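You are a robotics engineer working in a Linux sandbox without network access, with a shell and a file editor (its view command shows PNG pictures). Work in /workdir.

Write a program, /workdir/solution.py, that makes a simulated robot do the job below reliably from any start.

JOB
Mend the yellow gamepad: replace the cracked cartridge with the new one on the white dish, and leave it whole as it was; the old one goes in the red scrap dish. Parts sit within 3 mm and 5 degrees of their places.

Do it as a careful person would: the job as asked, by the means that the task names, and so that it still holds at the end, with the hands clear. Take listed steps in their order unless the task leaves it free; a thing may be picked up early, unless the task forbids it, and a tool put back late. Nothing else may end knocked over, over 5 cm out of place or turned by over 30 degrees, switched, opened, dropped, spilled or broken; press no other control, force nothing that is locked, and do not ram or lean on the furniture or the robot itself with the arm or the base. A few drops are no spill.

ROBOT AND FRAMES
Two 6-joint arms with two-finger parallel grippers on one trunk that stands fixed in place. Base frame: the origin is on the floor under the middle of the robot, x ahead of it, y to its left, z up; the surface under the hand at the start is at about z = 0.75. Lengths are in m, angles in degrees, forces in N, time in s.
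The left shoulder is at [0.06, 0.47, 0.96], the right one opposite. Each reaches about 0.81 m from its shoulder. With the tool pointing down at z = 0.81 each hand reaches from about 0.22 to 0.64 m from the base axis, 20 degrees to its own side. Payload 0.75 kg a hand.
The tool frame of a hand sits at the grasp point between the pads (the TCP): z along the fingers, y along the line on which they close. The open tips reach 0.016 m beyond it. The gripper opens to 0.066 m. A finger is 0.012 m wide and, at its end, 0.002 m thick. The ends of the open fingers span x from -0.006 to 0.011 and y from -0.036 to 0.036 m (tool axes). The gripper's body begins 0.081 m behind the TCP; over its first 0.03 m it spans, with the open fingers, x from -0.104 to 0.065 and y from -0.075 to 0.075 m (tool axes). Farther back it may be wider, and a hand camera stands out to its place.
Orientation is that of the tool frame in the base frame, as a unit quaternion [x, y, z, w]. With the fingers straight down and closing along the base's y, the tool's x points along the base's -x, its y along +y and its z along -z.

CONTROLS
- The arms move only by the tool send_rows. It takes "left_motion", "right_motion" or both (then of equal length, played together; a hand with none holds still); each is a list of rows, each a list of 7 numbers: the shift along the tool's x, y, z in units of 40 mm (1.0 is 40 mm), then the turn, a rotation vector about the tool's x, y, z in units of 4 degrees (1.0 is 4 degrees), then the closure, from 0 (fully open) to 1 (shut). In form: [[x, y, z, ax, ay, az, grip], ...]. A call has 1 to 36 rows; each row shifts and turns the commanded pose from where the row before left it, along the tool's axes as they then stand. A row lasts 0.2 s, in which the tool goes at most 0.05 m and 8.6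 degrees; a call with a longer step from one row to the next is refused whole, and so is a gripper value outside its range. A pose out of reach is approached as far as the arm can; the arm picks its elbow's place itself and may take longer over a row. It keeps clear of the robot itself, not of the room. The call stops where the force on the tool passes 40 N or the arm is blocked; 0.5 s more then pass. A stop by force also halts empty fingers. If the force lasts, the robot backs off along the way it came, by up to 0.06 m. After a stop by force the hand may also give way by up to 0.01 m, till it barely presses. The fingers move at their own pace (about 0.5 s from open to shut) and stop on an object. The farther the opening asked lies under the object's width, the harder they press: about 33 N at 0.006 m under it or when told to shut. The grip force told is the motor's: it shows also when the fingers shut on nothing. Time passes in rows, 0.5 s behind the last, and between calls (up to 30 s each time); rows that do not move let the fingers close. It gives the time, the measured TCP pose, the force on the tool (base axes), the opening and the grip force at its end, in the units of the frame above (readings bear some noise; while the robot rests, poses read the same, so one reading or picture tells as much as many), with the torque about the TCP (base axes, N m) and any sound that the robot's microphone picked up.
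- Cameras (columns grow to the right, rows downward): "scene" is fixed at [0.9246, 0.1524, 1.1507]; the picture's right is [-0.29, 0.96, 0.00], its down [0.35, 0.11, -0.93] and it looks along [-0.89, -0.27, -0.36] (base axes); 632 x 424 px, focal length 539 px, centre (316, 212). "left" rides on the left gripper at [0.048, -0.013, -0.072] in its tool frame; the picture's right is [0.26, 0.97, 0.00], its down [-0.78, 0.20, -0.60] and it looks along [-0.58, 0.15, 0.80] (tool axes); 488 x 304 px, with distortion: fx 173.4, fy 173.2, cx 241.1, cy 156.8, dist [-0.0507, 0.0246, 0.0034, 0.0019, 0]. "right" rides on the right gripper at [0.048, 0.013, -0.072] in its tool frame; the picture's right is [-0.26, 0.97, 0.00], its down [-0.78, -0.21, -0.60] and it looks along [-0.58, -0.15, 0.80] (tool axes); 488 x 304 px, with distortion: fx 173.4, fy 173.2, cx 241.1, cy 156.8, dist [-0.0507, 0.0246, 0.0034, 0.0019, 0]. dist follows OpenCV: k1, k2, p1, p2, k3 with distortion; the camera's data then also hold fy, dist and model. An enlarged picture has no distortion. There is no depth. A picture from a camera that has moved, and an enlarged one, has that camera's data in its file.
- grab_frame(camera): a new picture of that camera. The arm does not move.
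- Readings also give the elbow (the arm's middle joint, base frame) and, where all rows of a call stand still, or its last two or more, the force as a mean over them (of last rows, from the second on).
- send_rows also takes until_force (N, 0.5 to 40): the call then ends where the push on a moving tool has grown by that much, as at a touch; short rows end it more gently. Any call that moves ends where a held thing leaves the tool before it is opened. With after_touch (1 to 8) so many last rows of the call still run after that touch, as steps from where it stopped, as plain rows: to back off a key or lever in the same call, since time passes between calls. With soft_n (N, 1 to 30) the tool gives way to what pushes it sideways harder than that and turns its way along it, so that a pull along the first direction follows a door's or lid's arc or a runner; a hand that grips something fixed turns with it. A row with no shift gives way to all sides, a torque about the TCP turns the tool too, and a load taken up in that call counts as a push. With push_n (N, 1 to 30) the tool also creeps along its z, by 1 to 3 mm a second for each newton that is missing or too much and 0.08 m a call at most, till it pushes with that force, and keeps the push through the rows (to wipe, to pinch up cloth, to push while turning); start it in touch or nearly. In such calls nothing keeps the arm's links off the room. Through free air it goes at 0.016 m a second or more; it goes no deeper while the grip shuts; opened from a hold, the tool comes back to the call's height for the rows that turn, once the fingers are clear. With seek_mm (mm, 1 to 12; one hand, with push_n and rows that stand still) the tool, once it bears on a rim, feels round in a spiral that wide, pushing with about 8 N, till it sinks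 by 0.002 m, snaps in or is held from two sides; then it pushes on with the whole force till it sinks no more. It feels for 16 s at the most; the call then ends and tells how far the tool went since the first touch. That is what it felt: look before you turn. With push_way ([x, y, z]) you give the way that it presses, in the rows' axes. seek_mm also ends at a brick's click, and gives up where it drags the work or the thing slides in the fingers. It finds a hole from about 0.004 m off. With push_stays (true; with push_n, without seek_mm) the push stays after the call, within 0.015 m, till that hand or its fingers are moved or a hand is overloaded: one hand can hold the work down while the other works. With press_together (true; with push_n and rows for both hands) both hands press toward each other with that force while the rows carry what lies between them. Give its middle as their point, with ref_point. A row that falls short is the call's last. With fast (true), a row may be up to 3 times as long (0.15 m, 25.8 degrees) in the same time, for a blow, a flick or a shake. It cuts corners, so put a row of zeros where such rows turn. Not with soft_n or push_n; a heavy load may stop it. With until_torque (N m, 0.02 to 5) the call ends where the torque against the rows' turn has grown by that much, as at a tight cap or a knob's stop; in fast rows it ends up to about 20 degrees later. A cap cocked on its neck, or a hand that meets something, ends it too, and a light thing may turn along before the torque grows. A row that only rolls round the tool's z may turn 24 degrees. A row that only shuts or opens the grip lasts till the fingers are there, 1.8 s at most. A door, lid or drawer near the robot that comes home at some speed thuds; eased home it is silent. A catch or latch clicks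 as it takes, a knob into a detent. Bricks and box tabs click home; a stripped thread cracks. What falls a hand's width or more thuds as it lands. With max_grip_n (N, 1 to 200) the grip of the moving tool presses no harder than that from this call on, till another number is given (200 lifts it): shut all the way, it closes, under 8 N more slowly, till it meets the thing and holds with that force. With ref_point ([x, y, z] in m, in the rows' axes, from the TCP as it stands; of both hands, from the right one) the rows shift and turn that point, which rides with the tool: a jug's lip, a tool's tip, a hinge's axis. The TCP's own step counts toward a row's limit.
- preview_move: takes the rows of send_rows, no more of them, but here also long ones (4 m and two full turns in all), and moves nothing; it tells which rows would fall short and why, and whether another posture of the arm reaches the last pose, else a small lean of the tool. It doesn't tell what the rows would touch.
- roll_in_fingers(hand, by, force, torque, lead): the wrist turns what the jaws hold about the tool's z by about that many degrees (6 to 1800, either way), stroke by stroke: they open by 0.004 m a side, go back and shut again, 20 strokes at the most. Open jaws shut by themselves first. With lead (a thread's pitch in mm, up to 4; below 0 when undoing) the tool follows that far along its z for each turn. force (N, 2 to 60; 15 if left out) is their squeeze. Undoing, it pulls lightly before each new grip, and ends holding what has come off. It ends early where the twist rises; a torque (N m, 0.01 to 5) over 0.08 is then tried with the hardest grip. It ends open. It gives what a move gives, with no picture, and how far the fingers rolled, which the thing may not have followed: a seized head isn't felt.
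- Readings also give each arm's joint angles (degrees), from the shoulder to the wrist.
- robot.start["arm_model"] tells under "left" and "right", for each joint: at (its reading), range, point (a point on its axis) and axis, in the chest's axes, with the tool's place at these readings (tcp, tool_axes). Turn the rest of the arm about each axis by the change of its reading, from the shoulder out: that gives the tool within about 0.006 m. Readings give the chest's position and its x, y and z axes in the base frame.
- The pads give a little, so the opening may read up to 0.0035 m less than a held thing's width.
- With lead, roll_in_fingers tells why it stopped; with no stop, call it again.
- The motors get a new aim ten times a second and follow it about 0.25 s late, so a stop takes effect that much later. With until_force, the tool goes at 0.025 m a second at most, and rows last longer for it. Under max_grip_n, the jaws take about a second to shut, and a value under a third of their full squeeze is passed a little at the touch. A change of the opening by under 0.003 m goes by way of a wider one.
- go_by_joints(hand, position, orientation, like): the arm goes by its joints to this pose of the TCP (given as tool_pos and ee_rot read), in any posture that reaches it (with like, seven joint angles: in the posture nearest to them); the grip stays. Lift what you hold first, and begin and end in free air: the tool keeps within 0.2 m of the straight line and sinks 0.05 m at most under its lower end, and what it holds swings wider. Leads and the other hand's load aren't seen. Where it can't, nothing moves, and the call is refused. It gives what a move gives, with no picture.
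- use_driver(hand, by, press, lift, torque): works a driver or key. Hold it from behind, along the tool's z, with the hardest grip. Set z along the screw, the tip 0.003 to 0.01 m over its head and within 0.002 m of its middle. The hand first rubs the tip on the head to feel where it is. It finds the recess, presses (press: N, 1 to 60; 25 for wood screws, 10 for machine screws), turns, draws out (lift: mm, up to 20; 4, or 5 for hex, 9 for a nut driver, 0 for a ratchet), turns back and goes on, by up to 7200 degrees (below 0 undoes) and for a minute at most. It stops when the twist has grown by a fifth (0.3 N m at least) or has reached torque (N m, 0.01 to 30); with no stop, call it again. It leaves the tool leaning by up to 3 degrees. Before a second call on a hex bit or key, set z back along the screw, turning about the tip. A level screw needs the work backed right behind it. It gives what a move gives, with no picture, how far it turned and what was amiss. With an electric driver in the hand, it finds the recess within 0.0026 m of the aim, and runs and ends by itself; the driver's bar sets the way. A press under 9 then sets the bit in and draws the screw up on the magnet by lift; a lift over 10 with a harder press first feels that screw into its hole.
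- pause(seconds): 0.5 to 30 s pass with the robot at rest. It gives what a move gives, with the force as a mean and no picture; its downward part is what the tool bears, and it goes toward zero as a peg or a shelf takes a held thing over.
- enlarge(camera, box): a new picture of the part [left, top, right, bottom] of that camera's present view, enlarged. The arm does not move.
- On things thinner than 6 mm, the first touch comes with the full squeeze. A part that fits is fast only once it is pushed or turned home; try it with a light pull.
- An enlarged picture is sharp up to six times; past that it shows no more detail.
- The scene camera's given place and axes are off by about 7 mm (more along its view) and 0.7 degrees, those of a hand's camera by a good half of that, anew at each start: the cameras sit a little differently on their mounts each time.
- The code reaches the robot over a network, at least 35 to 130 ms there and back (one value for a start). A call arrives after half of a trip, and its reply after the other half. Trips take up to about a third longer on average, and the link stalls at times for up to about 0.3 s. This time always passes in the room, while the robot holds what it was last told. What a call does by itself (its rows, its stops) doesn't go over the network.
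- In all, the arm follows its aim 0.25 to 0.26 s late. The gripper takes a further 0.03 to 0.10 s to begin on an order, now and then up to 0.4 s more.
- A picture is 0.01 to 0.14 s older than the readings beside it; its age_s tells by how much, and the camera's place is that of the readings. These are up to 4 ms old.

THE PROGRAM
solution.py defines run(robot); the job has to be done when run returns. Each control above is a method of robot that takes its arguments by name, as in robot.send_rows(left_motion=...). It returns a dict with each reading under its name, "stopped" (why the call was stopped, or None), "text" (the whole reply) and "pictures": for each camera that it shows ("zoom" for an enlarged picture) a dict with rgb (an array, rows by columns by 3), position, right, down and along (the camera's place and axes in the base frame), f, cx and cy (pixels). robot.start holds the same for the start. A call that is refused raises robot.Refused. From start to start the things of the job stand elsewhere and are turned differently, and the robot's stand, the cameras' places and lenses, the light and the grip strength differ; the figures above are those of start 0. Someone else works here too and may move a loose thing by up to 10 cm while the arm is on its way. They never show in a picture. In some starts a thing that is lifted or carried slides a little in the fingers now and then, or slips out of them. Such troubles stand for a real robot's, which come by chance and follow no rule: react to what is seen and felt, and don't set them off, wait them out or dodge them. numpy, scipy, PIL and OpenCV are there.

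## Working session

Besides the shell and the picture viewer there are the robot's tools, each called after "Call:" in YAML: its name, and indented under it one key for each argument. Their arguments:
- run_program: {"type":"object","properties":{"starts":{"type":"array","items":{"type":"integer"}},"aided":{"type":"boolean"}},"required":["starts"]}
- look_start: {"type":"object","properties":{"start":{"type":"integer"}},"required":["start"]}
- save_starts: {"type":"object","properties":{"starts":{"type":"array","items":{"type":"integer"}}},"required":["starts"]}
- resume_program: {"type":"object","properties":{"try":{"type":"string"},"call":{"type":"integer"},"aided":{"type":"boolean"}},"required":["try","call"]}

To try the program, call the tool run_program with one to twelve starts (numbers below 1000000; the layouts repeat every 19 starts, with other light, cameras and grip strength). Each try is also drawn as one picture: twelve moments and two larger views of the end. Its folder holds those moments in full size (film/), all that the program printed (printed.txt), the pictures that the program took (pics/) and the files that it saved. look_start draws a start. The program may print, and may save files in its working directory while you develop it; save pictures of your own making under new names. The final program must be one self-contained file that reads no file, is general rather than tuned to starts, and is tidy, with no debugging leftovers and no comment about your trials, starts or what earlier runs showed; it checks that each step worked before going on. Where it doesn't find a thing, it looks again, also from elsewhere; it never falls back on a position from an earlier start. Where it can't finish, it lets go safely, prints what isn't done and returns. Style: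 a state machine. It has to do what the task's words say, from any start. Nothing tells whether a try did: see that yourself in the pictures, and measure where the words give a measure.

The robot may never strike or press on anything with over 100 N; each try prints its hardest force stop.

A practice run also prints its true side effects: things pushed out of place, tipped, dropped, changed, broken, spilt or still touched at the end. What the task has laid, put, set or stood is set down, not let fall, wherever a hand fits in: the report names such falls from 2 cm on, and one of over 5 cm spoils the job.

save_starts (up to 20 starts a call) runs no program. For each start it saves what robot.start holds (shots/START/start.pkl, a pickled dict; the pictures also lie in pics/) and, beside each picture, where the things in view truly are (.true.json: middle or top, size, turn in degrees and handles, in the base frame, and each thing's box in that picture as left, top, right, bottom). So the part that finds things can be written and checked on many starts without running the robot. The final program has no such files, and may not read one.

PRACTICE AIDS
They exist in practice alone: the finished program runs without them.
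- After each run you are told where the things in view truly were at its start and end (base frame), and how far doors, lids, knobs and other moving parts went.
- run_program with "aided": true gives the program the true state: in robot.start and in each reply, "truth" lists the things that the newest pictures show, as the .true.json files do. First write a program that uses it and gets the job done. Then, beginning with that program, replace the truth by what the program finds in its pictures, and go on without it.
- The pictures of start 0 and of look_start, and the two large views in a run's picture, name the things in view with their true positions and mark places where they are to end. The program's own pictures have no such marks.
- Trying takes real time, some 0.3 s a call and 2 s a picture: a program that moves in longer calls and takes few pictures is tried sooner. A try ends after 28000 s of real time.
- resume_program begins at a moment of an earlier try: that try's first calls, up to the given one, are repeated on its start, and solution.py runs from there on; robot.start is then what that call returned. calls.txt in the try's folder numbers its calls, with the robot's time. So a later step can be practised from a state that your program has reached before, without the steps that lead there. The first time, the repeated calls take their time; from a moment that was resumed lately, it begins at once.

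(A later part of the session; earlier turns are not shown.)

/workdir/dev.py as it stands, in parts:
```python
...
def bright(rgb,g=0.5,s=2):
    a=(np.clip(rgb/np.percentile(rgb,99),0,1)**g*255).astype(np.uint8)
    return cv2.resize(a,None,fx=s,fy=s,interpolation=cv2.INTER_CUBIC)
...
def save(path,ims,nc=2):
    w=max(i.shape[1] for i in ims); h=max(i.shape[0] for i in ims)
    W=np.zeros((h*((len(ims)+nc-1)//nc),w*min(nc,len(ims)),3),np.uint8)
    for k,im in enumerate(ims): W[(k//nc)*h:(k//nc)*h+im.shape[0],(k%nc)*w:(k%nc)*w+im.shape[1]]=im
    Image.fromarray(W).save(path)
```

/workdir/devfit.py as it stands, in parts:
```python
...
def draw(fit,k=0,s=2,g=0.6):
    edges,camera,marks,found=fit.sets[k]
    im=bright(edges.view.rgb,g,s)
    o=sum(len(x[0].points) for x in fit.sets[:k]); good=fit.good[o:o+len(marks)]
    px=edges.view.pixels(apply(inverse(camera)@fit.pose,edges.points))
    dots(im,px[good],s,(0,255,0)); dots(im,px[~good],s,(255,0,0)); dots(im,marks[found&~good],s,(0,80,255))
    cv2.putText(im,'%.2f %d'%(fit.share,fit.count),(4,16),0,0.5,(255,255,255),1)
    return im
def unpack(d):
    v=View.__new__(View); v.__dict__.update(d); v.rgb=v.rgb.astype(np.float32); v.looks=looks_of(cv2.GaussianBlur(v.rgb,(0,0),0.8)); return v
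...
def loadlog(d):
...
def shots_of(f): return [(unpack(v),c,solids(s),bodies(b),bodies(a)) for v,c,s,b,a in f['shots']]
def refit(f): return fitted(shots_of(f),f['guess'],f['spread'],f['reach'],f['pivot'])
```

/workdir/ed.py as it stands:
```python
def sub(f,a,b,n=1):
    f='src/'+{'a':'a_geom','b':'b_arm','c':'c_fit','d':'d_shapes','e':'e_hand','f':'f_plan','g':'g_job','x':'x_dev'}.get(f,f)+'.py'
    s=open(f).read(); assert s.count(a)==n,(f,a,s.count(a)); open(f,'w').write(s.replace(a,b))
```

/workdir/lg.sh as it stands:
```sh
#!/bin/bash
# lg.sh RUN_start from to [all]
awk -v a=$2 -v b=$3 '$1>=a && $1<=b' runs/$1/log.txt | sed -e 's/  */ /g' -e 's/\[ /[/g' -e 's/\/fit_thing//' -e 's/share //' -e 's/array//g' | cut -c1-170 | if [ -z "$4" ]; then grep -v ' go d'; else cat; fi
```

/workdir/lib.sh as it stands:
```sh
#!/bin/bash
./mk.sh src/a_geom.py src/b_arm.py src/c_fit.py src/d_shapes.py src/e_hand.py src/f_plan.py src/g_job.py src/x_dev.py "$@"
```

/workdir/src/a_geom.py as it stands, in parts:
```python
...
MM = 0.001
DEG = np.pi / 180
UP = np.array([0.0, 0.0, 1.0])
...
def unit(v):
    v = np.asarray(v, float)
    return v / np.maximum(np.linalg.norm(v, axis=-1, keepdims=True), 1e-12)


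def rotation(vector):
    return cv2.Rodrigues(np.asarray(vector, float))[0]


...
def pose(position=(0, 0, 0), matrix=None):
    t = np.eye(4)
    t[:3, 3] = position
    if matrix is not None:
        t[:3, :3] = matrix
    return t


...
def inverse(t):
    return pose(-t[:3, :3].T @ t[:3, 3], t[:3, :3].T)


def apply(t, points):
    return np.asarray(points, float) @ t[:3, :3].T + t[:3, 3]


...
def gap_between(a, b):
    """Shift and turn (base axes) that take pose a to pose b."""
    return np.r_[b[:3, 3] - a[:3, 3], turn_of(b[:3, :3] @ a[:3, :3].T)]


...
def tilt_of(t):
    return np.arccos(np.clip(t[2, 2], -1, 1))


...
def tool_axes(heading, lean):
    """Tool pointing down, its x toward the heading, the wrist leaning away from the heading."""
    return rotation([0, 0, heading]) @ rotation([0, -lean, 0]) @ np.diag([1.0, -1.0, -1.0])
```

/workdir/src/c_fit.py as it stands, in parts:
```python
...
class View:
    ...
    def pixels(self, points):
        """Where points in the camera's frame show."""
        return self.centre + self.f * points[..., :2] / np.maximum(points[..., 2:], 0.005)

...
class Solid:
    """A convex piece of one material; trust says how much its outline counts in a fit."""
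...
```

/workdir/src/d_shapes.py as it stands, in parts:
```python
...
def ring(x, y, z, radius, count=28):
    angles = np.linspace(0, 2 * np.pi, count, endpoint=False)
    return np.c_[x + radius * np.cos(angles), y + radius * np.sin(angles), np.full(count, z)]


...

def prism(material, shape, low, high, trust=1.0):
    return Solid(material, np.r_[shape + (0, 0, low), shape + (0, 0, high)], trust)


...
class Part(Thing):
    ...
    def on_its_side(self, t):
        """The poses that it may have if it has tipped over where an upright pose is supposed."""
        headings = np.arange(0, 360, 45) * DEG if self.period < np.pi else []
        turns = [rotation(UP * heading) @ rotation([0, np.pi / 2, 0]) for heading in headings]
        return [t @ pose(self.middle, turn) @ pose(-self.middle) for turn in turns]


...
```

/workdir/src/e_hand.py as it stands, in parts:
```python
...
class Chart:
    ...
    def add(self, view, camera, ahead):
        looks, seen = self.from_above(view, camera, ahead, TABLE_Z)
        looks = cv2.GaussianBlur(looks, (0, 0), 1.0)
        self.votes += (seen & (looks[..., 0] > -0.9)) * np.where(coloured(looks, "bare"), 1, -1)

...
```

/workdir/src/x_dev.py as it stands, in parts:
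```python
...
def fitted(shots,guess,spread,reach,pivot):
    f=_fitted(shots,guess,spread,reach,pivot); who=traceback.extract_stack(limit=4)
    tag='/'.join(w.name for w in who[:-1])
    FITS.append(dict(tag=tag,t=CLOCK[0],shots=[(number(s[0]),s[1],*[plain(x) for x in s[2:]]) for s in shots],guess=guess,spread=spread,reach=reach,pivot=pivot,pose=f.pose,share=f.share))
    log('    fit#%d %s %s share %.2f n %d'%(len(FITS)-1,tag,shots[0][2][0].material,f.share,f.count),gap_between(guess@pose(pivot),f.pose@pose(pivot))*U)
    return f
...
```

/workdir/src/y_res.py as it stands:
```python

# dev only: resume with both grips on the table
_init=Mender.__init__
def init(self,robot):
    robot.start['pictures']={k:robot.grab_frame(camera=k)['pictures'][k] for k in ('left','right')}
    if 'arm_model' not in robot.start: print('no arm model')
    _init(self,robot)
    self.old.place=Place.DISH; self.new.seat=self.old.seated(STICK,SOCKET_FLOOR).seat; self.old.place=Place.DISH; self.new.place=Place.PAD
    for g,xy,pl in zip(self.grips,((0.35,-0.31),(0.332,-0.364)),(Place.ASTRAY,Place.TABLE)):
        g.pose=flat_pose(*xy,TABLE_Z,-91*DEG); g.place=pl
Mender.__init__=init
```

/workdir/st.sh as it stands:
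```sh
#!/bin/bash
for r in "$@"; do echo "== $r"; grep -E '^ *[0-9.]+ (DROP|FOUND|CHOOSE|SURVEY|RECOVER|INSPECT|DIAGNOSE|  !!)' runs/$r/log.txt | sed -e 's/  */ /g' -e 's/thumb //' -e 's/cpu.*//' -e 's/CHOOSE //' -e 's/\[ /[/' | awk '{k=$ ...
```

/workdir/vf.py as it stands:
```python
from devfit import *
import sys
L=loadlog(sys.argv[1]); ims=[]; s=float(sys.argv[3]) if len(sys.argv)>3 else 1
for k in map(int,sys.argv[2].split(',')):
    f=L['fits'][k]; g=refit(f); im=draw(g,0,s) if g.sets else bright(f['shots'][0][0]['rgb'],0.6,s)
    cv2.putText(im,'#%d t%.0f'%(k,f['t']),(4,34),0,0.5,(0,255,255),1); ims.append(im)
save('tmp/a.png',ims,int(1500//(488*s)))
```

```bash
cd /workdir && ./lg.sh 042_start136 377 378 | sed -n 1,45p; cat devfit.py
```

```text
 377.4 fit#1 g/survey/calibrate black 0.68 n 178 [0.9 -0.3 1. -0. -0. -0.2]
 377.4 likely gamepad [([365., -150., 165.])]
 377.4 fit#2 survey/search yellow 0.09 n 19 [-4.5 -7.1 13.6 -0.2 1.2 0.9]
 377.4 fit#3 survey/search yellow 0.07 n 17 [-16.1 -6.7 9. 1.9 -0.2 0.5]
 377.4 fit#4 survey/search yellow 0.09 n 19 [-5.4 -8.8 11.5 -0.5 -1.4 -1.6]
 377.4 likely gamepad [([340., -185., -90.])]
 377.4 fit#5 survey/search yellow 0.92 n 270 [-3.2 3.3 -3.8 -0.3 -0.8 -3. ]
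 377.4 likely scrap dish [([330., -22., 97.])]
 377.4 fit#6 survey/search red 0.93 n 115 [-0.7 -0.8 -0.7 -0. 0. -0.1]
 377.4 likely thumb grip [([390., -350., 0.]), ([375., -223., 0.]), ([330., -200., 0.])]
 377.4 likely thumb grip [([340., -208., 0.]), ([342., -160., 0.]), ([370., -230., 0.])]
 377.4 fit#7 survey/search black 0.25 n 8 [0.7 -2.6 -1.9 -1.2 1.8 -0. ]
 377.4 fit#8 survey/search black 0.13 n 4 [-1.9 -0.4 0.6 1.3 -0. 0. ]
 377.4 fit#9 survey/search black 0.21 n 7 [0.2 -1.7 -2.3 2.9 2.6 -0. ]
 377.4 fit#10 survey/search black 0.19 n 6 [-3.4 -3.4 1.4 -0.1 -0.8 -0. ]
 377.4 fit#11 survey/search black 0.32 n 10 [-0.5 0.2 -2. 0.8 -0.9 -0. ]
 377.4 fit#12 survey/search black 0.18 n 6 [3.7 0.7 1.3 0.9 -0.2 0. ]
 377.4 fit#13 survey/search black 0.20 n 6 [-2.8 -1.2 -2.9 0.5 0.4 -0. ]
 377.4 fit#14 survey/search black 0.23 n 7 [1.1 -0.3 0.4 0. -0.4 -0. ]
 377.4 fit#15 survey/search black 0.26 n 8 [-0.4 -4.1 1. 0.5 -0.6 -0. ]
 377.4 fit#16 survey/search black 0.33 n 11 [-26.5 -3.4 -3.9 3.2 -1.1 -0. ]
 377.4 fit#17 survey/search black 0.25 n 8 [-31.1 -7.5 1. -1.3 0.1 -0. ]
 377.4 fit#18 survey/search black 0.43 n 13 [-24. -4.6 -6.3 4.7 5.1 0. ]
 377.4 fit#19 survey/search black 0.57 n 17 [-9.6 -1. 1.1 0. -0.7 0. ]
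 377.4 fit#20 survey/search black 0.65 n 15 [-24.1 -3.5 -3.2 1.3 -1.9 -0. ]
 377.4 fit#21 survey/search black 0.32 n 10 [-18.7 -2.3 0.2 1. -0. -0. ]
 377.4 fit#22 survey/search black 0.47 n 14 [-26.3 -2. -6.2 4.5 5.2 0. ]
 377.4 fit#23 survey/search black 0.24 n 7 [-0.1 -15. -0.3 0.3 -3.5 0. ]
 377.4 fit#24 survey/search black 0.45 n 10 [-26.3 -4.6 -4.4 1.8 -2.2 -0. ]
 377.4 fit#25 survey/search black 0.30 n 8 [-8.7 -0.6 -1.1 -0.7 2.8 -0. ]
 377.4 fit#26 survey/search black 0.23 n 7 [14.6 -13.4 -1.7 1. -0.1 0. ]
 377.4 fit#27 survey/search black 0.43 n 13 [12.5 -17.8 -8.3 3.4 3.1 -0. ]
 377.4 fit#28 survey/search black 0.23 n 7 [-25.7 19.1 3.4 -0.1 1.7 -0. ]
 377.4 fit#29 survey/search black 0.19 n 4 [-8.8 7.6 -1. 2.3 -2.5 -0. ]
 377.4 fit#30 survey/search black 0.22 n 6 [0.7 3.2 -0.3 1. -0.1 0. ]
 377.4 fit#31 survey/search black 0.19 n 5 [-5.6 16. 3.3 -0.7 -0.7 -0. ]
 377.4 fit#32 survey/search black 0.48 n 10 [-10.7 2.5 -0.4 -0.1 4.4 0. ]
 377.4 fit#33 survey/search black 0.17 n 4 [2.9 7.9 -0.6 2. -1.7 0. ]
 377.4 fit#34 survey/search black 0.23 n 6 [-3.3 -1.7 -1.5 0.1 2.8 -0. ]
 377.4 fit#35 survey/search black 0.35 n 11 [-2.2 -21.6 -5.2 6.5 -0.4 0. ]
 377.4 fit#36 survey/search black 0.16 n 5 [0.9 0.7 -0.7 2.4 2.6 0. ]
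 377.4 fit#37 survey/search black 0.61 n 14 [-12.3 10. -0.6 -1.7 10.9 -0.1]
 377.4 fit#38 survey/search black 0.04 n 1 [-3.4 -2.9 -0.1 -0. 0. 0. ]
 377.4 fit#39 survey/search black 0.18 n 5 [-12.4 15.8 -0.8 0.8 -0.1 -0. ]
 377.4 fit#40 survey/search black 0.18 n 5 [-1.4 4.2 -0.2 1.4 1.5 0. ]
from dev import *
for _f in ('a_geom','b_arm','c_fit','d_shapes','e_hand','f_plan','g_job'): exec(open('/workdir/src/%s.py'%_f).read())
def draw(fit,k=0,s=2,g=0.6):
    edges,camera,marks,found=fit.sets[k]
    im=bright(edges.view.rgb,g,s)
    o=sum(len(x[0].points) for x in fit.sets[:k]); good=fit.good[o:o+len(marks)]
    px=edges.view.pixels(apply(inverse(camera)@fit.pose,edges.points))
    dots(im,px[good],s,(0,255,0)); dots(im,px[~good],s,(255,0,0)); dots(im,marks[found&~good],s,(0,80,255))
    cv2.putText(im,'%.2f %d'%(fit.share,fit.count),(4,16),0,0.5,(255,255,255),1)
    return im
def unpack(d):
    v=View.__new__(View); v.__dict__.update(d); v.rgb=v.rgb.astype(np.float32); v.looks=looks_of(cv2.GaussianBlur(v.rgb,(0,0),0.8)); return v
def solids(p): 
    out=[]
    for d in p:
        K=Pillow if d['kind']=='Pillow' else Solid; s=K.__new__(K); s.__dict__.update(d); out.append(s)
    return out
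def bodies(p): return [(solids(s),t) for s,t in p]
def loadlog(d):
    L=pickle.load(open(glob.glob('/workdir/runs/%s*/log.pkl'%d)[0],'rb')); seen=[]
    for v in [w['view'] for w in L['wides']]+[s[0] for f in L['fits'] for s in f['shots'] if isinstance(s[0],dict)]:
        if v['rgb'].ndim<3: v['rgb']=cv2.imdecode(v['rgb'],1)
    for f in L['fits']:
        sh=[]
        for v,c,s,b,a in f['shots']:
            if isinstance(v,dict): seen.append(v)
            else: v=seen[v]
            sh.append((v,c,s,b,a))
        f['shots']=sh
    return L
def shots_of(f): return [(unpack(v),c,solids(s),bodies(b),bodies(a)) for v,c,s,b,a in f['shots']]
def refit(f): return fitted(shots_of(f),f['guess'],f['spread'],f['reach'],f['pivot'])
```

```bash
cd /workdir && python vf.py 042_start136 7,9,11,13,19,20 && ls runs/042_start136/pics | head -20
```

```text
314_left.json
314_left.png
315_right.json
315_right.png
321_zoom.json
321_zoom.png
323_zoom.json
323_zoom.png
326_zoom.json
326_zoom.png
328_zoom.json
328_zoom.png
331_left.json
331_left.png
332_zoom.json
332_zoom.png
333_right.json
333_right.png
334_zoom.json
334_zoom.png
```

View /workdir/tmp/a.png

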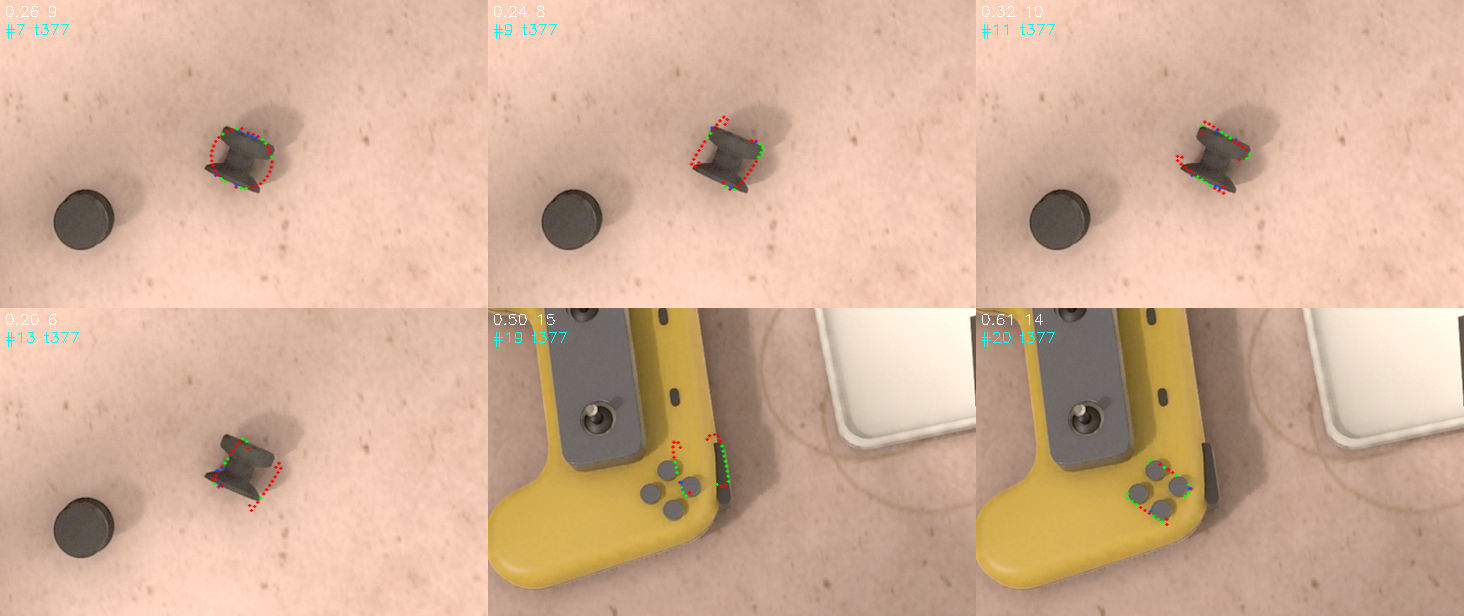

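```bash
cd /workdir && cat > t19.py <<'E'
from devfit import *
L=loadlog('042_start136')
ims=[]
seen=set()
for k,f in enumerate(L['fits']):
    g=f['guess'][:3,3]
    v=f['shots'][0][0]
    if abs(g[0]-0.39)<0.02 and abs(g[1]+0.35)<0.02 and id(v) not in seen:
        seen.add(id(v)); V=unpack(v); cam=f['shots'][0][1]
        p=V.pixels(apply(inverse(cam),apply(f['guess'],[0,0,0.01]))).astype(int)
        d=np.linalg.norm(cam[:3,3]-g)
        print(k,f['t'],p,'mm/px',d/V.f*1000)
        c=V.rgb[max(p[1]-55,0):p[1]+55,max(p[0]-55,0):p[0]+55]
        if c.shape[:2]==(110,110): ims.append(bright(c,0.45,4))
save('tmp/a.png',ims[:6],3)
E
python t19.py
```

```text
7 377.4 [241 152] mm/px 0.379101002610688
138 399.3 [241 145] mm/px 0.4455052628473756
249 426.3 [257 164] mm/px 0.4810204363739666
313 445.8 [245 156] mm/px 0.3570462789596194
425 460.7 [248 158] mm/px 0.4139849403631298
480 480.0 [238 151] mm/px 0.37696382033556625
539 492.6 [243 153] mm/px 0.3709514970620989
668 506.9 [243 144] mm/px 0.4384339212409144
759 528.7 [256 166] mm/px 0.4778460911282963
832 547.1 [244 155] mm/px 0.3545540866328561
944 562.4 [249 157] mm/px 0.4091663549996008
1008 582.6 [240 152] mm/px 0.37773111397949466
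1067 594.2 [242 152] mm/px 0.37631058249353827
1196 606.8 [239 145] mm/px 0.44458257335009777
1296 627.4 [258 164] mm/px 0.4784395559438372
1369 648.1 [244 155] mm/px 0.355918231814451
1490 664.3 [248 156] mm/px 0.408685187045214
1545 686.8 [238 150] mm/px 0.3757202896151343
1601 700.2 [242 151] mm/px 0.37180015375479813
1730 714.1 [241 144] mm/px 0.4417671246022283
1848 735.5 [258 164] mm/px 0.48165921994384653
1921 757.0 [247 157] mm/px 0.35365399669756736
2033 773.0 [247 157] mm/px 0.4097917638926698
2088 793.5 [238 151] mm/px 0.3774873378139601
```

View /workdir/tmp/a.png

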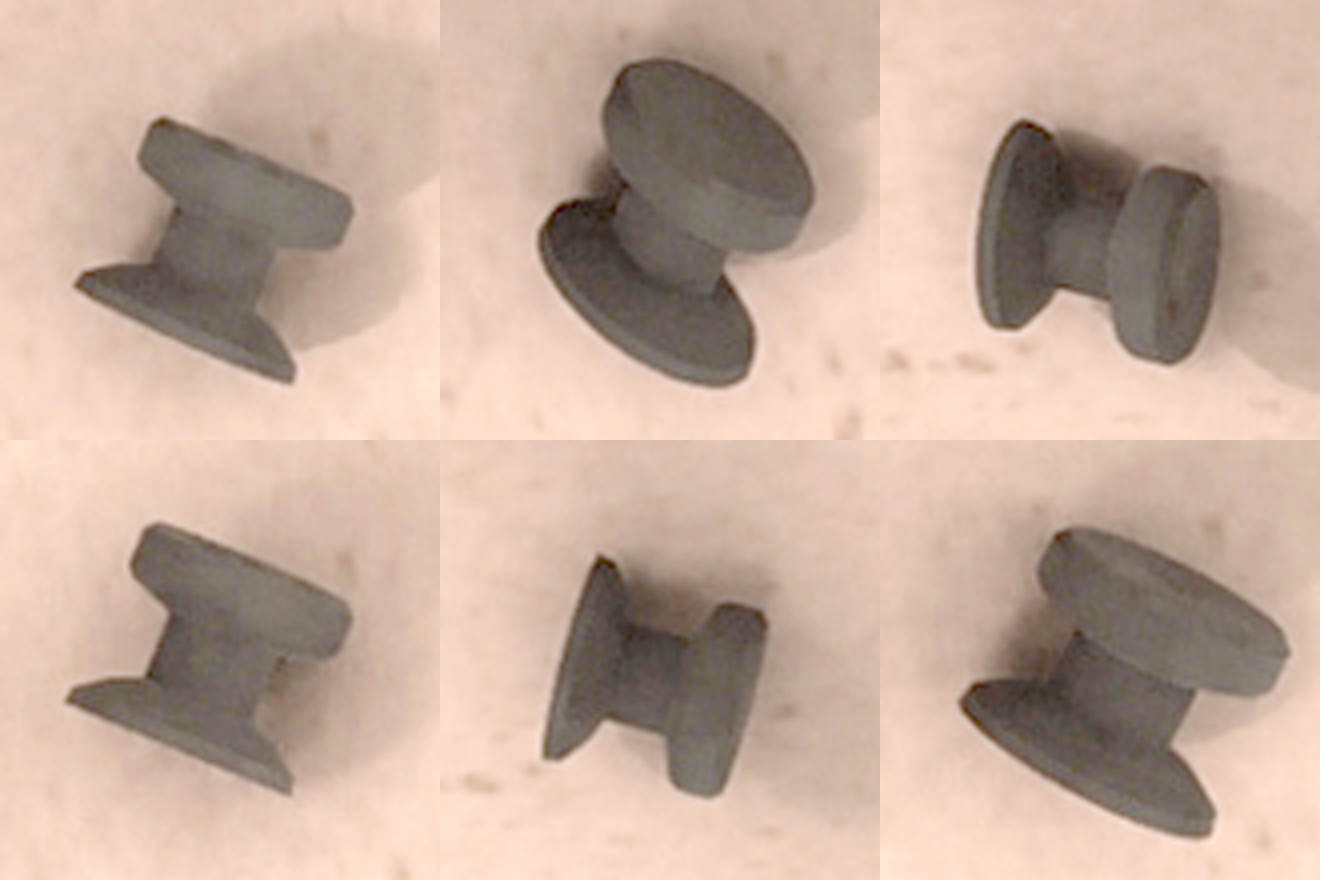

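```bash
cd /workdir && cat > t20.py <<'E'
from devfit import *
def grip2():
    turned=lambda *profile: np.concatenate([ring(0,0,z,r) for z,r in profile])
    return [Solid("black", turned((0,10.5),(1.1,10.4),(2.9,7.8),(4.5,4.9))), Solid("black", turned((4.5,4.9),(10.1,4.9)),0.5),
            Solid("black", turned((10.1,4.9),(12.6,9.72),(16.4,9.72),(16.8,9.36)))]
res={}
for run in ('038_start159','038_start160','040_start137','040_start148'):
    L=loadlog(run)
    for k,f in enumerate(L['fits']):
        s=f['shots'][0][2]
        if len(s)==3 and s[0]['material']=='black' and f['share']>0.5:
            sh=shots_of(f); a=fitted(sh,f['guess'],f['spread'],f['reach'],f['pivot'])
            v,c,_,b,ah=sh[0]; b2=fitted([(v,c,grip2(),b,ah)],f['guess'],f['spread'],f['reach'],f['pivot'])
            res.setdefault(f['tag'].split('/')[-1],[]).append(np.r_[a.share,b2.share,a.count,b2.count,np.abs(gap_between(a.pose@pose(f['pivot']),b2.pose@pose(f['pivot'])))*np.repeat([1e3,57.3],3)])
np.set_printoptions(precision=2,suppress=True,linewidth=200)
for t,r in res.items(): r=np.array(r); print(t,len(r),r.mean(0),'\n   max',r[:,4:].max(0),'min share',r[:,:2].min(0))
L=loadlog('042_start136')
for k0 in (7,138,249,313,425,480):
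    out=[]
    for k in range(k0,k0+9):
        f=L['fits'][k]; v,c,_,b,ah=shots_of(f)[0]; G=grip2()
        G=G if (inverse(f['guess'])@c)[2,3]>0.01 else G[::-1]
        g=fitted([(v,c,G,b,ah)],f['guess'],[0.02,0.02,0.01,0.1,0.1,0.3 if k>k0 else 1e-4],f['reach'],f['pivot'])
        out.append('%.2f/%d/%d'%(g.share,g.count,np.arctan2(g.pose[1,2],g.pose[0,2])/DEG))
    print(k0,out)
E
python t20.py
```

```text
look_at_held 64 [ 0.94  0.94 55.14 55.34  0.02  0.01  0.03  0.01  0.14  0.  ] 
   max [0.3  0.03 0.55 0.03 5.65 0.01] min share [0.7 0.7]
fit_thing 32 [ 0.97  0.98 67.38 67.19  0.    0.    0.02  0.    0.    0.  ] 
   max [0.02 0.01 0.11 0.   0.   0.  ] min share [0.75 0.76]
sits_well 16 [ 0.78  0.78 75.44 75.69  0.02  0.02  0.1   0.07  0.14  0.02] 
   max [0.05 0.1  0.35 0.28 0.33 0.06] min share [0.68 0.67]
7 ['0.27/9/0', '0.60/27/-123', '0.28/12/-40', '0.15/7/-5', '0.96/44/55', '0.15/7/112', '0.27/12/149', '0.23/10/171', '0.60/27/-124']
138 ['0.50/22/147', '0.64/30/-121', '0.27/13/-36', '0.15/7/0', '0.93/47/55', '0.93/47/56', '0.30/14/140', '0.24/12/179', '0.62/33/-128']
249 ['0.30/12/48', '0.58/25/-124', '0.29/13/-42', '0.18/9/8', '0.91/41/56', '0.91/41/56', '0.25/11/142', '0.25/11/147', '0.58/25/-126']
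313 ['0.26/10/-28', '0.57/25/-123', '0.30/14/-31', '0.16/8/0', '0.91/44/54', '0.93/45/56', '0.23/11/143', '0.22/11/179', '0.57/26/-125']
425 ['0.43/16/45', '0.18/8/-86', '0.33/14/-36', '0.22/10/-6', '0.90/37/50', '0.16/7/111', '0.39/16/139', '0.20/9/166', '0.62/27/-129']
480 ['0.53/26/33', '0.56/32/-123', '0.29/15/-39', '0.22/12/9', '0.95/52/56', '0.95/52/56', '0.27/14/140', '0.17/10/-171', '0.53/31/-125']
```

```bash
cd /workdir && cat > e1.py <<'E'
from ed import sub
sub('d','''    cap = np.r_[ring(0, 0, 13.0, 9.72), ring(0, 0, 16.4, 9.72), ring(0, 0, 16.8, 9.36)]
    return [prism("black", ring(0, 0, 0, 10.5), 0, 1.1), prism("black", ring(0, 0, 0, 7.5), 1, 13, 0),
            Solid("black", cap)]
''','''    foot = (0, 10.5), (1.1, 10.4), (2.9, 7.8), (4.5, 4.9)
    stem = (4.5, 4.9), (10.1, 4.9)
    cap = (10.1, 4.9), (12.6, 9.72), (16.4, 9.72), (16.8, 9.36)
    return [Solid("black", np.concatenate([ring(0, 0, z, radius) for z, radius in profile]), trust)
            for profile, trust in ((foot, 1), (stem, 0.5), (cap, 1))]
''')
sub('d','''        """Whether it lies on its side, or did so when it was taken."""
        return self.pose is not None and tilt_of(self.pose) > 35 * DEG
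''','''        """Whether it lies on its side or its head, or did so when it was taken."""
        return self.pose is not None and is_tipped(self.pose)
''')
sub('a','''def tilt_of(t):
    return np.arccos(np.clip(t[2, 2], -1, 1))
''','''def tilt_of(t):
    return np.arccos(np.clip(t[2, 2], -1, 1))


def is_tipped(t):
    return tilt_of(t) > 35 * DEG
''')
sub('d','''    def grasp(self, turn, lean):''','''    def fallen_toward(self):
        """The level direction toward which a tipped part has fallen."""
        return unit((self.pose[:3, 2] + 0.3 * self.pose[:3, 0]) * (1, 1, 0))

    def grasp(self, turn, lean):''')
sub('d','''        axes = tool_axes(np.arctan2(-self.pose[1, 2], -self.pose[0, 2]) + turn, lean * np.cos(turn))
        return inverse(self.pose) @ pose(apply(self.pose, UP * 12 * MM) - UP * 4 * MM, axes)
''','''        x, y, _ = -self.fallen_toward()
        spot = *apply(self.pose, UP * 12 * MM)[:2], apply(self.pose, self.corners)[:, 2].min() + 6.5 * MM
        return inverse(self.pose) @ pose(spot, tool_axes(np.arctan2(y, x) + turn, lean * np.cos(turn)))
''')
sub('d','''raised so far that it then falls upright."""''','''raised so far that it then falls a quarter turn back."""''')
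sub('d','''rotation(unit(np.cross(self.pose[:3, 2], UP)) * min''','''rotation(np.cross(self.fallen_toward(), UP) * min''')
sub('d','''    def on_its_side(self, t):
        """The poses that it may have if it has tipped over where an upright pose is supposed."""
        headings = np.arange(0, 360, 45) * DEG if self.period < np.pi else []
        turns = [rotation(UP * heading) @ rotation([0, np.pi / 2, 0]) for heading in headings]
        return [t @ pose(self.middle, turn) @ pose(-self.middle) for turn in turns]
''','''    def tipped_poses(self, t):
        """The poses that it may have if it has tipped over where an upright pose is supposed."""
        falls = [(heading, 90) for heading in range(0, 360, 45) if self.period < np.pi] + [(0, 180)] * (not self.period)
        turns = [rotation(UP * heading * DEG) @ rotation([0, tilt * DEG, 0]) for heading, tilt in falls]
        return [t @ pose(self.middle, turn) @ pose(-self.middle) for turn in turns]
''')
sub('g','thing.on_its_side(guess)','thing.tipped_poses(guess)')
sub('g','0.3 if thing.period else 1e-4','0.3 if thing.period or is_tipped(guess) else 1e-4')
E
python e1.py && ./lib.sh src/y_res.py
```

```text
1790 solution.py
```

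Call:
resume_program:
  try: "040_start136"
  call: 273

```text
start 136: the program ran to its end; ended at 564 s after 191 calls; force stops 0; side effects: none; picture: runs/043_start136/film.png
truly, at the start (base frame, m): yellow gamepad middle [0.328, -0.185, 0.765], turned -92.0 degrees; cartridge middle [0.44, -0.024, 0.764], turned -166.0 degrees; stick cover middle [0.333, -0.185, 0.781], turned -92.0 degrees; thumb grip middle [0.334, -0.163, 0.796], turned -92.0 degrees; thumb grip middle [0.333, -0.207, 0.796], turned -92.0 degrees; red scrap dish top [0.323, -0.026, 0.754], turned -81.0 degrees; red scrap dish middle [0.323, -0.026, 0.758], turned -81.0 degrees; iron's power key middle [0.578, -0.334, 0.772], slid to -0.0 (shut 0.0, open 0.002); service card middle [0.519, -0.225, 0.79], turned -90.0 degrees; cordless soldering iron middle [0.578, -0.333, 0.762], turned -90.0 degrees; white dish middle [0.448, -0.188, 0.754], turned -90.0 degrees; soldering tray middle [0.615, -0.34, 0.757], turned -90.0 degrees; green circuit board middle [0.642, -0.39, 0.756], turned -90.0 degrees; kitchen scale tare button middle [0.574, -0.135, 0.769], slid to -0.0 (shut 0.0, open 0.002); blue circuit board middle [0.735, -0.36, 0.753], turned -90.0 degrees; kitchen scale middle [0.66, -0.08, 0.759], turned -90.0 degrees
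truly, at the end (base frame, m): yellow gamepad middle [0.322, -0.182, 0.765], turned -92.0 degrees; cartridge middle [0.329, -0.161, 0.783], turned -92.0 degrees; cartridge middle [0.327, -0.205, 0.783], turned 178.0 degrees; stick cover middle [0.328, -0.183, 0.781], turned -92.0 degrees; thumb grip middle [0.329, -0.161, 0.796], turned -92.0 degrees; thumb grip middle [0.327, -0.205, 0.796], turned 105.0 degrees; cracked cartridge middle [0.323, -0.025, 0.768], turned -96.0 degrees; red scrap dish top [0.323, -0.026, 0.754], turned -81.0 degrees; service card middle [0.519, -0.225, 0.79], turned -90.0 degrees; white dish middle [0.448, -0.188, 0.754], turned -90.0 degrees; soldering tray middle [0.615, -0.34, 0.757], turned -90.0 degrees; kitchen scale tare button middle [0.574, -0.135, 0.769], slid to -0.0 (shut 0.0, open 0.002); green circuit board middle [0.642, -0.39, 0.756], turned -90.0 degrees; red scrap dish middle [0.323, -0.026, 0.758], turned -81.0 degrees
truly, parts that move: iron's power key slides from 0 (shut) to 2 (open) mm: -0 at the start, -0 to -0 on the way, -0 at the end; kitchen scale tare button slides from 0 (shut) to 2 (open) mm: -0 at the start, -0 to -0 on the way, -0 at the end
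t 564.0 cpu 29 fits 190
```

```bash
cd /workdir && ./st.sh 043_start136; cat runs/043_start136/printed.txt; ./lg.sh 043_start136 377 470 | grep -v 'survey/search' | head -70
```

```text
== 043_start136
 359.5 SURVEY 
 405.3 grip TABLE right turn 0 lean 68 to [390. -290. 754.2] 57 
 441.6 SURVEY grip right
 480.4 grip PAD right turn 29 lean 20 to [329.8 -202.3 787.5] -91 
 551.0 INSPECT grip right
t 564.0 cpu 29 fits 190
 377.2 fit#1 g/survey/calibrate black 0.67 n 175 [0.9 -0.3 1. -0. -0. -0.2]
 377.2 likely gamepad [([365., -150., 165.])]
 377.2 likely gamepad [([340., -185., -90.])]
 377.2 likely scrap dish [([330., -22., 97.])]
 377.2 likely thumb grip [([390., -350., 0.]), ([375., -223., 0.]), ([328., -200., 0.])]
 377.2 likely thumb grip [([335., -208., 0.]), ([345., -160., 0.]), ([370., -233., 0.])]
 377.2 likely thumb grip [([330., -362., 0.]), ([248., -225., 0.]), ([150., -445., 0.])]
 393.4 fit#73 g/survey/calibrate black 0.34 n 83 [1.7 4.3 -4.2 0.1 0.1 -0.1]
 399.6 fit#74 g/survey/calibrate black 0.66 n 169 [0.8 -0.3 1. -0. -0. -0.2]
 399.6 likely gamepad [([332., -195., -90.])]
 399.6 likely gamepad [([332., -168., -90.])]
 399.6 found [('gamepad', ([331., -180., -92.])), ('scrap dish', ([323., -24., 99.])), ('thumb grip', ([386., -358., 81.])), ('thumb grip', ([330., -364., -90.]))] [0.49,
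 405.3 CHOOSE thumb grip TABLE right turn 0 lean 68 to [390. -290. 754.2] 57 cpu 0.3
 405.3 TAKE thumb grip right
 410.2 fit#77 take/look black 0.99 n 71 [2.1 2.1 0.2 -0.3 0.1 0.9]
 412.1 fit#78 take/look black 1.00 n 86 [-0.6 -0. 0.3 -0.3 1.3 0.2]
 416.9 fit#79 take/look black 0.99 n 93 [-0.1 -0.3 -0.1 0.5 1.7 -0. ]
 422.6 r GO d [0. 0. 12.] err [-1.3 0.1 -1.8] F [1.9 0.2 -2.1] gap 18.0 w64
 422.6 CHOOSE thumb grip TABLE right turn 0 lean 68 to [390. -290. 754.4] 62 cpu 0.2
 422.6 LAY thumb grip right
 427.5 ZONE False seen 0.83 light [-1.4 2.6 5. ] pink [-0.6 0.7 1.8]
 433.4 r GO d [-1.2 -0. -7.1] err [1.7 0.2 -0.2] F [0.6 0. -0.3] gap 18.0 w35
 434.8 r GO d [-1.7 -0.2 -2.8] err [-0.6 0.5 -1.5] F [-0.9 0.8 -0.1] gap 18.0 w36
 436.2 r GO d [0.6 -0.5 -1.5] err [0.5 0.3 -0.8] F [0.4 -0.5 -0.3] gap 18.0 w36
 437.6 r GO d [-0.5 -0.3 -2.2] err [1.1 0.6 2.1] F [-2.9 -1.1 6.2] gap 18.0 w36
 441.6 r GO d [0. 0. 40.] err [-0.8 -0.4 -1.1] F [-0.5 -0.1 0. ] gap 33.0 w33
 441.6 SURVEY thumb grip right
 451.0 fit#80 g/survey/calibrate black 0.46 n 116 [-3.9 2.8 6.3 0.3 0. -0.1]
 454.3 fit#81 g/survey/calibrate black 0.67 n 172 [0.9 -0.3 1. -0. -0. -0.2]
 454.3 likely gamepad [([365., -153., 165.])]
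 454.3 likely gamepad [([340., -185., -90.])]
 454.3 likely scrap dish [([330., -22., 97.])]
 454.3 likely thumb grip [([398., -285., 0.]), ([245., -225., 0.]), ([330., -200., 0.])]
 454.3 likely thumb grip [([335., -208., 0.]), ([340., -158., 0.]), ([370., -233., 0.])]
 454.3 likely thumb grip [([330., -362., 0.]), ([245., -225., 0.]), ([150., -448., 0.])]
 468.9 fit#149 g/survey/calibrate black 0.32 n 77 [1.7 4.3 -4.1 0.1 0. -0.1]
```

View /workdir/runs/043_start136/film.png

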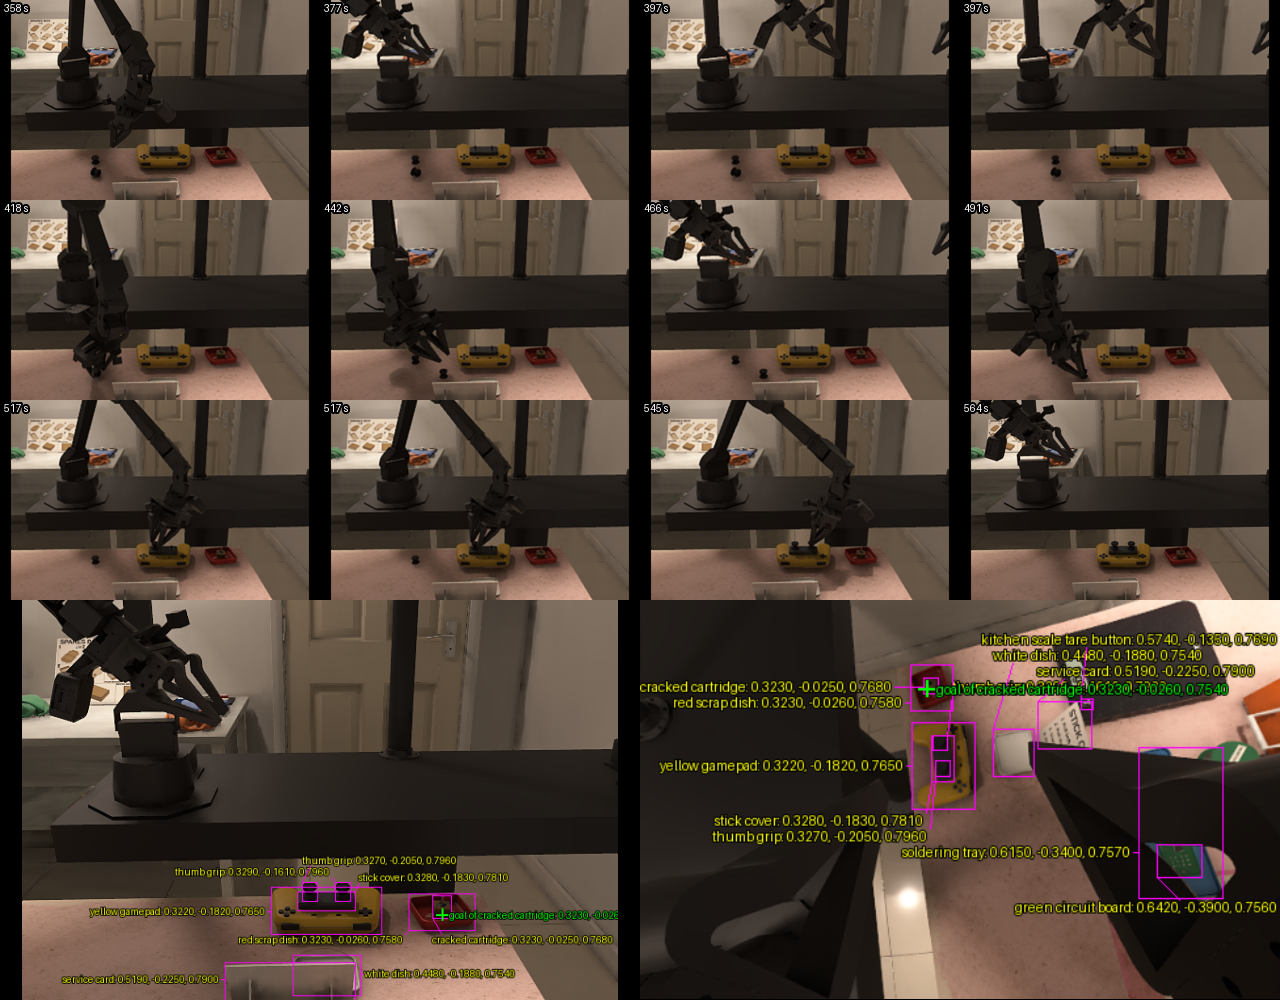

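```bash
cd /workdir && for r in runs/03[78]_* runs/040_* runs/043*; do echo "$(basename $r) $(grep 'calibrate' $r/log.txt | head -8 | sed -e 's/.*share //' -e 's/ n [0-9]* /:/' -e 's/  */ /g' -e 's/\[ /[/' | awk '{printf "%s %s %s | ", $1,$2,$3}')"; done
```

```text
037_start116 0.65:[0.8 -0.2 -2.2 | 0.73:[-3.3 -2.5 2.9 | 0.63:[0.8 -0.2 -2.2 | 
037_start119 0.49:[-3.7 -3.3 8.7 | 0.70:[-2.1 -3. 2.2 | 0.63:[-3.9 -3.2 8.8 | 
037_start123 0.59:[-5.6 -2.1 1.7 | 0.64:[-2.1 -3.5 0.9 | 0.53:[-5.6 -2.1 1.7 | 0.52:[-2. -3.5 0.9 | 
037_start125 0.61:[4.1 -3.3 -5.8 | 0.57:[1.3 2.7 0.2 | 0.48:[4.2 -3.3 -5.7 | 0.55:[1.3 2.7 0.2 | 
037_start127 0.57:[0.3 -1. -4.7 | 0.66:[3.7 -0.9 -2.8 | 0.62:[0.2 -1. -4.7 | 0.65:[3.7 -0.9 -2.8 | 
037_start128 0.41:[1.9 5. 2. | 0.61:[5.7 -1.6 -1.7 | 0.48:[1.9 5. 1.6 | 0.66:[5.7 -1.6 -1.8 | 0.40:[2. 4.9 1.4 | 0.63:[5.7 -1.6 -1.9 | 0.49:[2.1 4.9 1.3 | 0.59:[5.7 -1.6 -2. | 
037_start130 0.55:[-2.8 4.7 -2.3 | 0.73:[3.6 4.4 -6.6 | 0.53:[-2.8 4.7 -2.3 | 
037_start131 0.48:[-0.6 -1.4 4.5 | 0.70:[4.4 -1.1 2.9 | 0.50:[-0.6 -1.4 4.6 | 0.61:[4.3 -1.1 2.9 | 
038_start136 0.49:[-3.9 2.5 6.2 | 0.69:[0.9 -0.8 0.8 | 0.21:[4.2 4.6 17. | 0.64:[0.9 -0.8 0.8 | 0.48:[-3.9 2.5 6.3 | 0.56:[1. -0.8 0.6 | 0.32:[1.6 4. -4.2 | 0.66:[1. -0.8 0.5 | 
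038_start137 0.59:[-1.1 -5.3 1.8 | 0.66:[10. 1.8 -4.7 | 0.58:[-1.1 -5.3 1.9 | 0.59:[10. 1.8 -4.7 | 
038_start139 0.50:[3.9 3. -3.4 | 0.71:[2.1 -1.2 1.1 | 0.52:[4. 3. -3.6 | 
038_start148 0.42:[-0.9 6.1 8.8 | 0.80:[-5.9 1.8 5.4 | 0.63:[-1.3 6. 6.3 | 0.39:[-1.3 6. 6.2 | 0.63:[-1.3 6. 6.3 | 0.70:[-0.1 4.5 2.6 | 0.81:[-1.3 6. 6.3 | 
038_start152 0.46:[2.8 1.2 -5. | 0.66:[5.7 2.3 -0.2 | 0.53:[2.9 1.2 -5.1 | 0.63:[5.7 2.3 -0.3 | 
038_start153 0.64:[0.5 -5.6 -0.1 | 0.59:[-5.3 0.9 3.9 | 0.53:[0.5 -5.6 -0.2 | 0.63:[-5.3 1. 3.9 | 
038_start159 0.67:[4.3 -3.2 -9.2 | 0.55:[1.1 1. -1.3 | 0.57:[4.3 -3.2 -9.2 | 0.46:[1.2 0.9 -1.5 | 
038_start160 0.63:[1.1 0.2 5.3 | 0.68:[-2.5 0.3 7.3 | 0.65:[1. 0.3 5.3 | 0.33:[0.7 2.5 -3. | 
040_start136 0.49:[-3.9 2.5 6.2 | 0.69:[0.9 -0.8 0.8 | 0.21:[4.3 4.6 17.8 | 0.65:[0.9 -0.8 0.8 | 0.45:[-3.9 2.5 6.3 | 0.68:[0.7 -0.9 1.1 | 0.20:[4.1 4.6 15.5 | 0.66:[0.7 -0.9 1.1 | 
040_start137 0.59:[-1.1 -5.3 1.8 | 0.66:[10. 1.8 -4.7 | 0.59:[-1.1 -5.3 1.9 | 0.63:[10. 1.8 -4.7 | 
040_start148 0.43:[-1.3 6. 6.2 | 0.80:[-5.9 1.8 5.4 | 0.63:[-1.3 6. 6.3 | 
043_start136 0.49:[-3.8 2.8 6.3 | 0.67:[0.9 -0.3 1. | 0.34:[1.7 4.3 -4.2 | 0.66:[0.8 -0.3 1. | 0.46:[-3.9 2.8 6.3 | 0.67:[0.9 -0.3 1. | 0.32:[1.7 4.3 -4.1 | 0.66:[0.9 -0.3 1. | 
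```

```bash
cd /workdir && grep -n 'calibrate' runs/038_start148/log.txt | cut -c1-140; python - <<'E'
from devfit import *
L=loadlog('038_start148'); ims=[]
ks=[k for k,f in enumerate(L['fits']) if 'calibrate' in f['tag']]
for k in (ks[0],ks[5],ks[6]):
    g=refit(L['fits'][k]); ims+= [draw(g,0,1,0.45),draw(g,1,1,0.45)]
save('tmp/a.png',[ims[i] for i in (0,2,4,1,3,5)],3)
E
```

```text
4:  13.0     fit#0 g/survey/calibrate black share 0.42 n 102 [-0.9  6.1  8.8  0.1  0.1 -0. ]
5:  16.1     fit#1 g/survey/calibrate black share 0.80 n 205 [-5.9  1.8  5.4 -0.5  0.1 -0. ]
12:  23.6     fit#4 g/survey/calibrate black share 0.63 n 153 [-1.3  6.   6.3  0.1  0.  -0. ]
119: 180.6     fit#29 g/survey/calibrate black share 0.39 n 97 [-1.3  6.   6.2  0.1  0.  -0.1]
146: 191.5     fit#49 g/survey/calibrate black share 0.63 n 156 [-1.3  6.   6.3  0.1  0.  -0. ]
170: 206.2     fit#64 g/survey/calibrate black share 0.70 n 173 [-0.1  4.5  2.6  0.3 -0.1 -0.6]
183: 221.1     fit#71 g/survey/calibrate black share 0.81 n 200 [-1.3  6.   6.3  0.1 -0.  -0.2]
```

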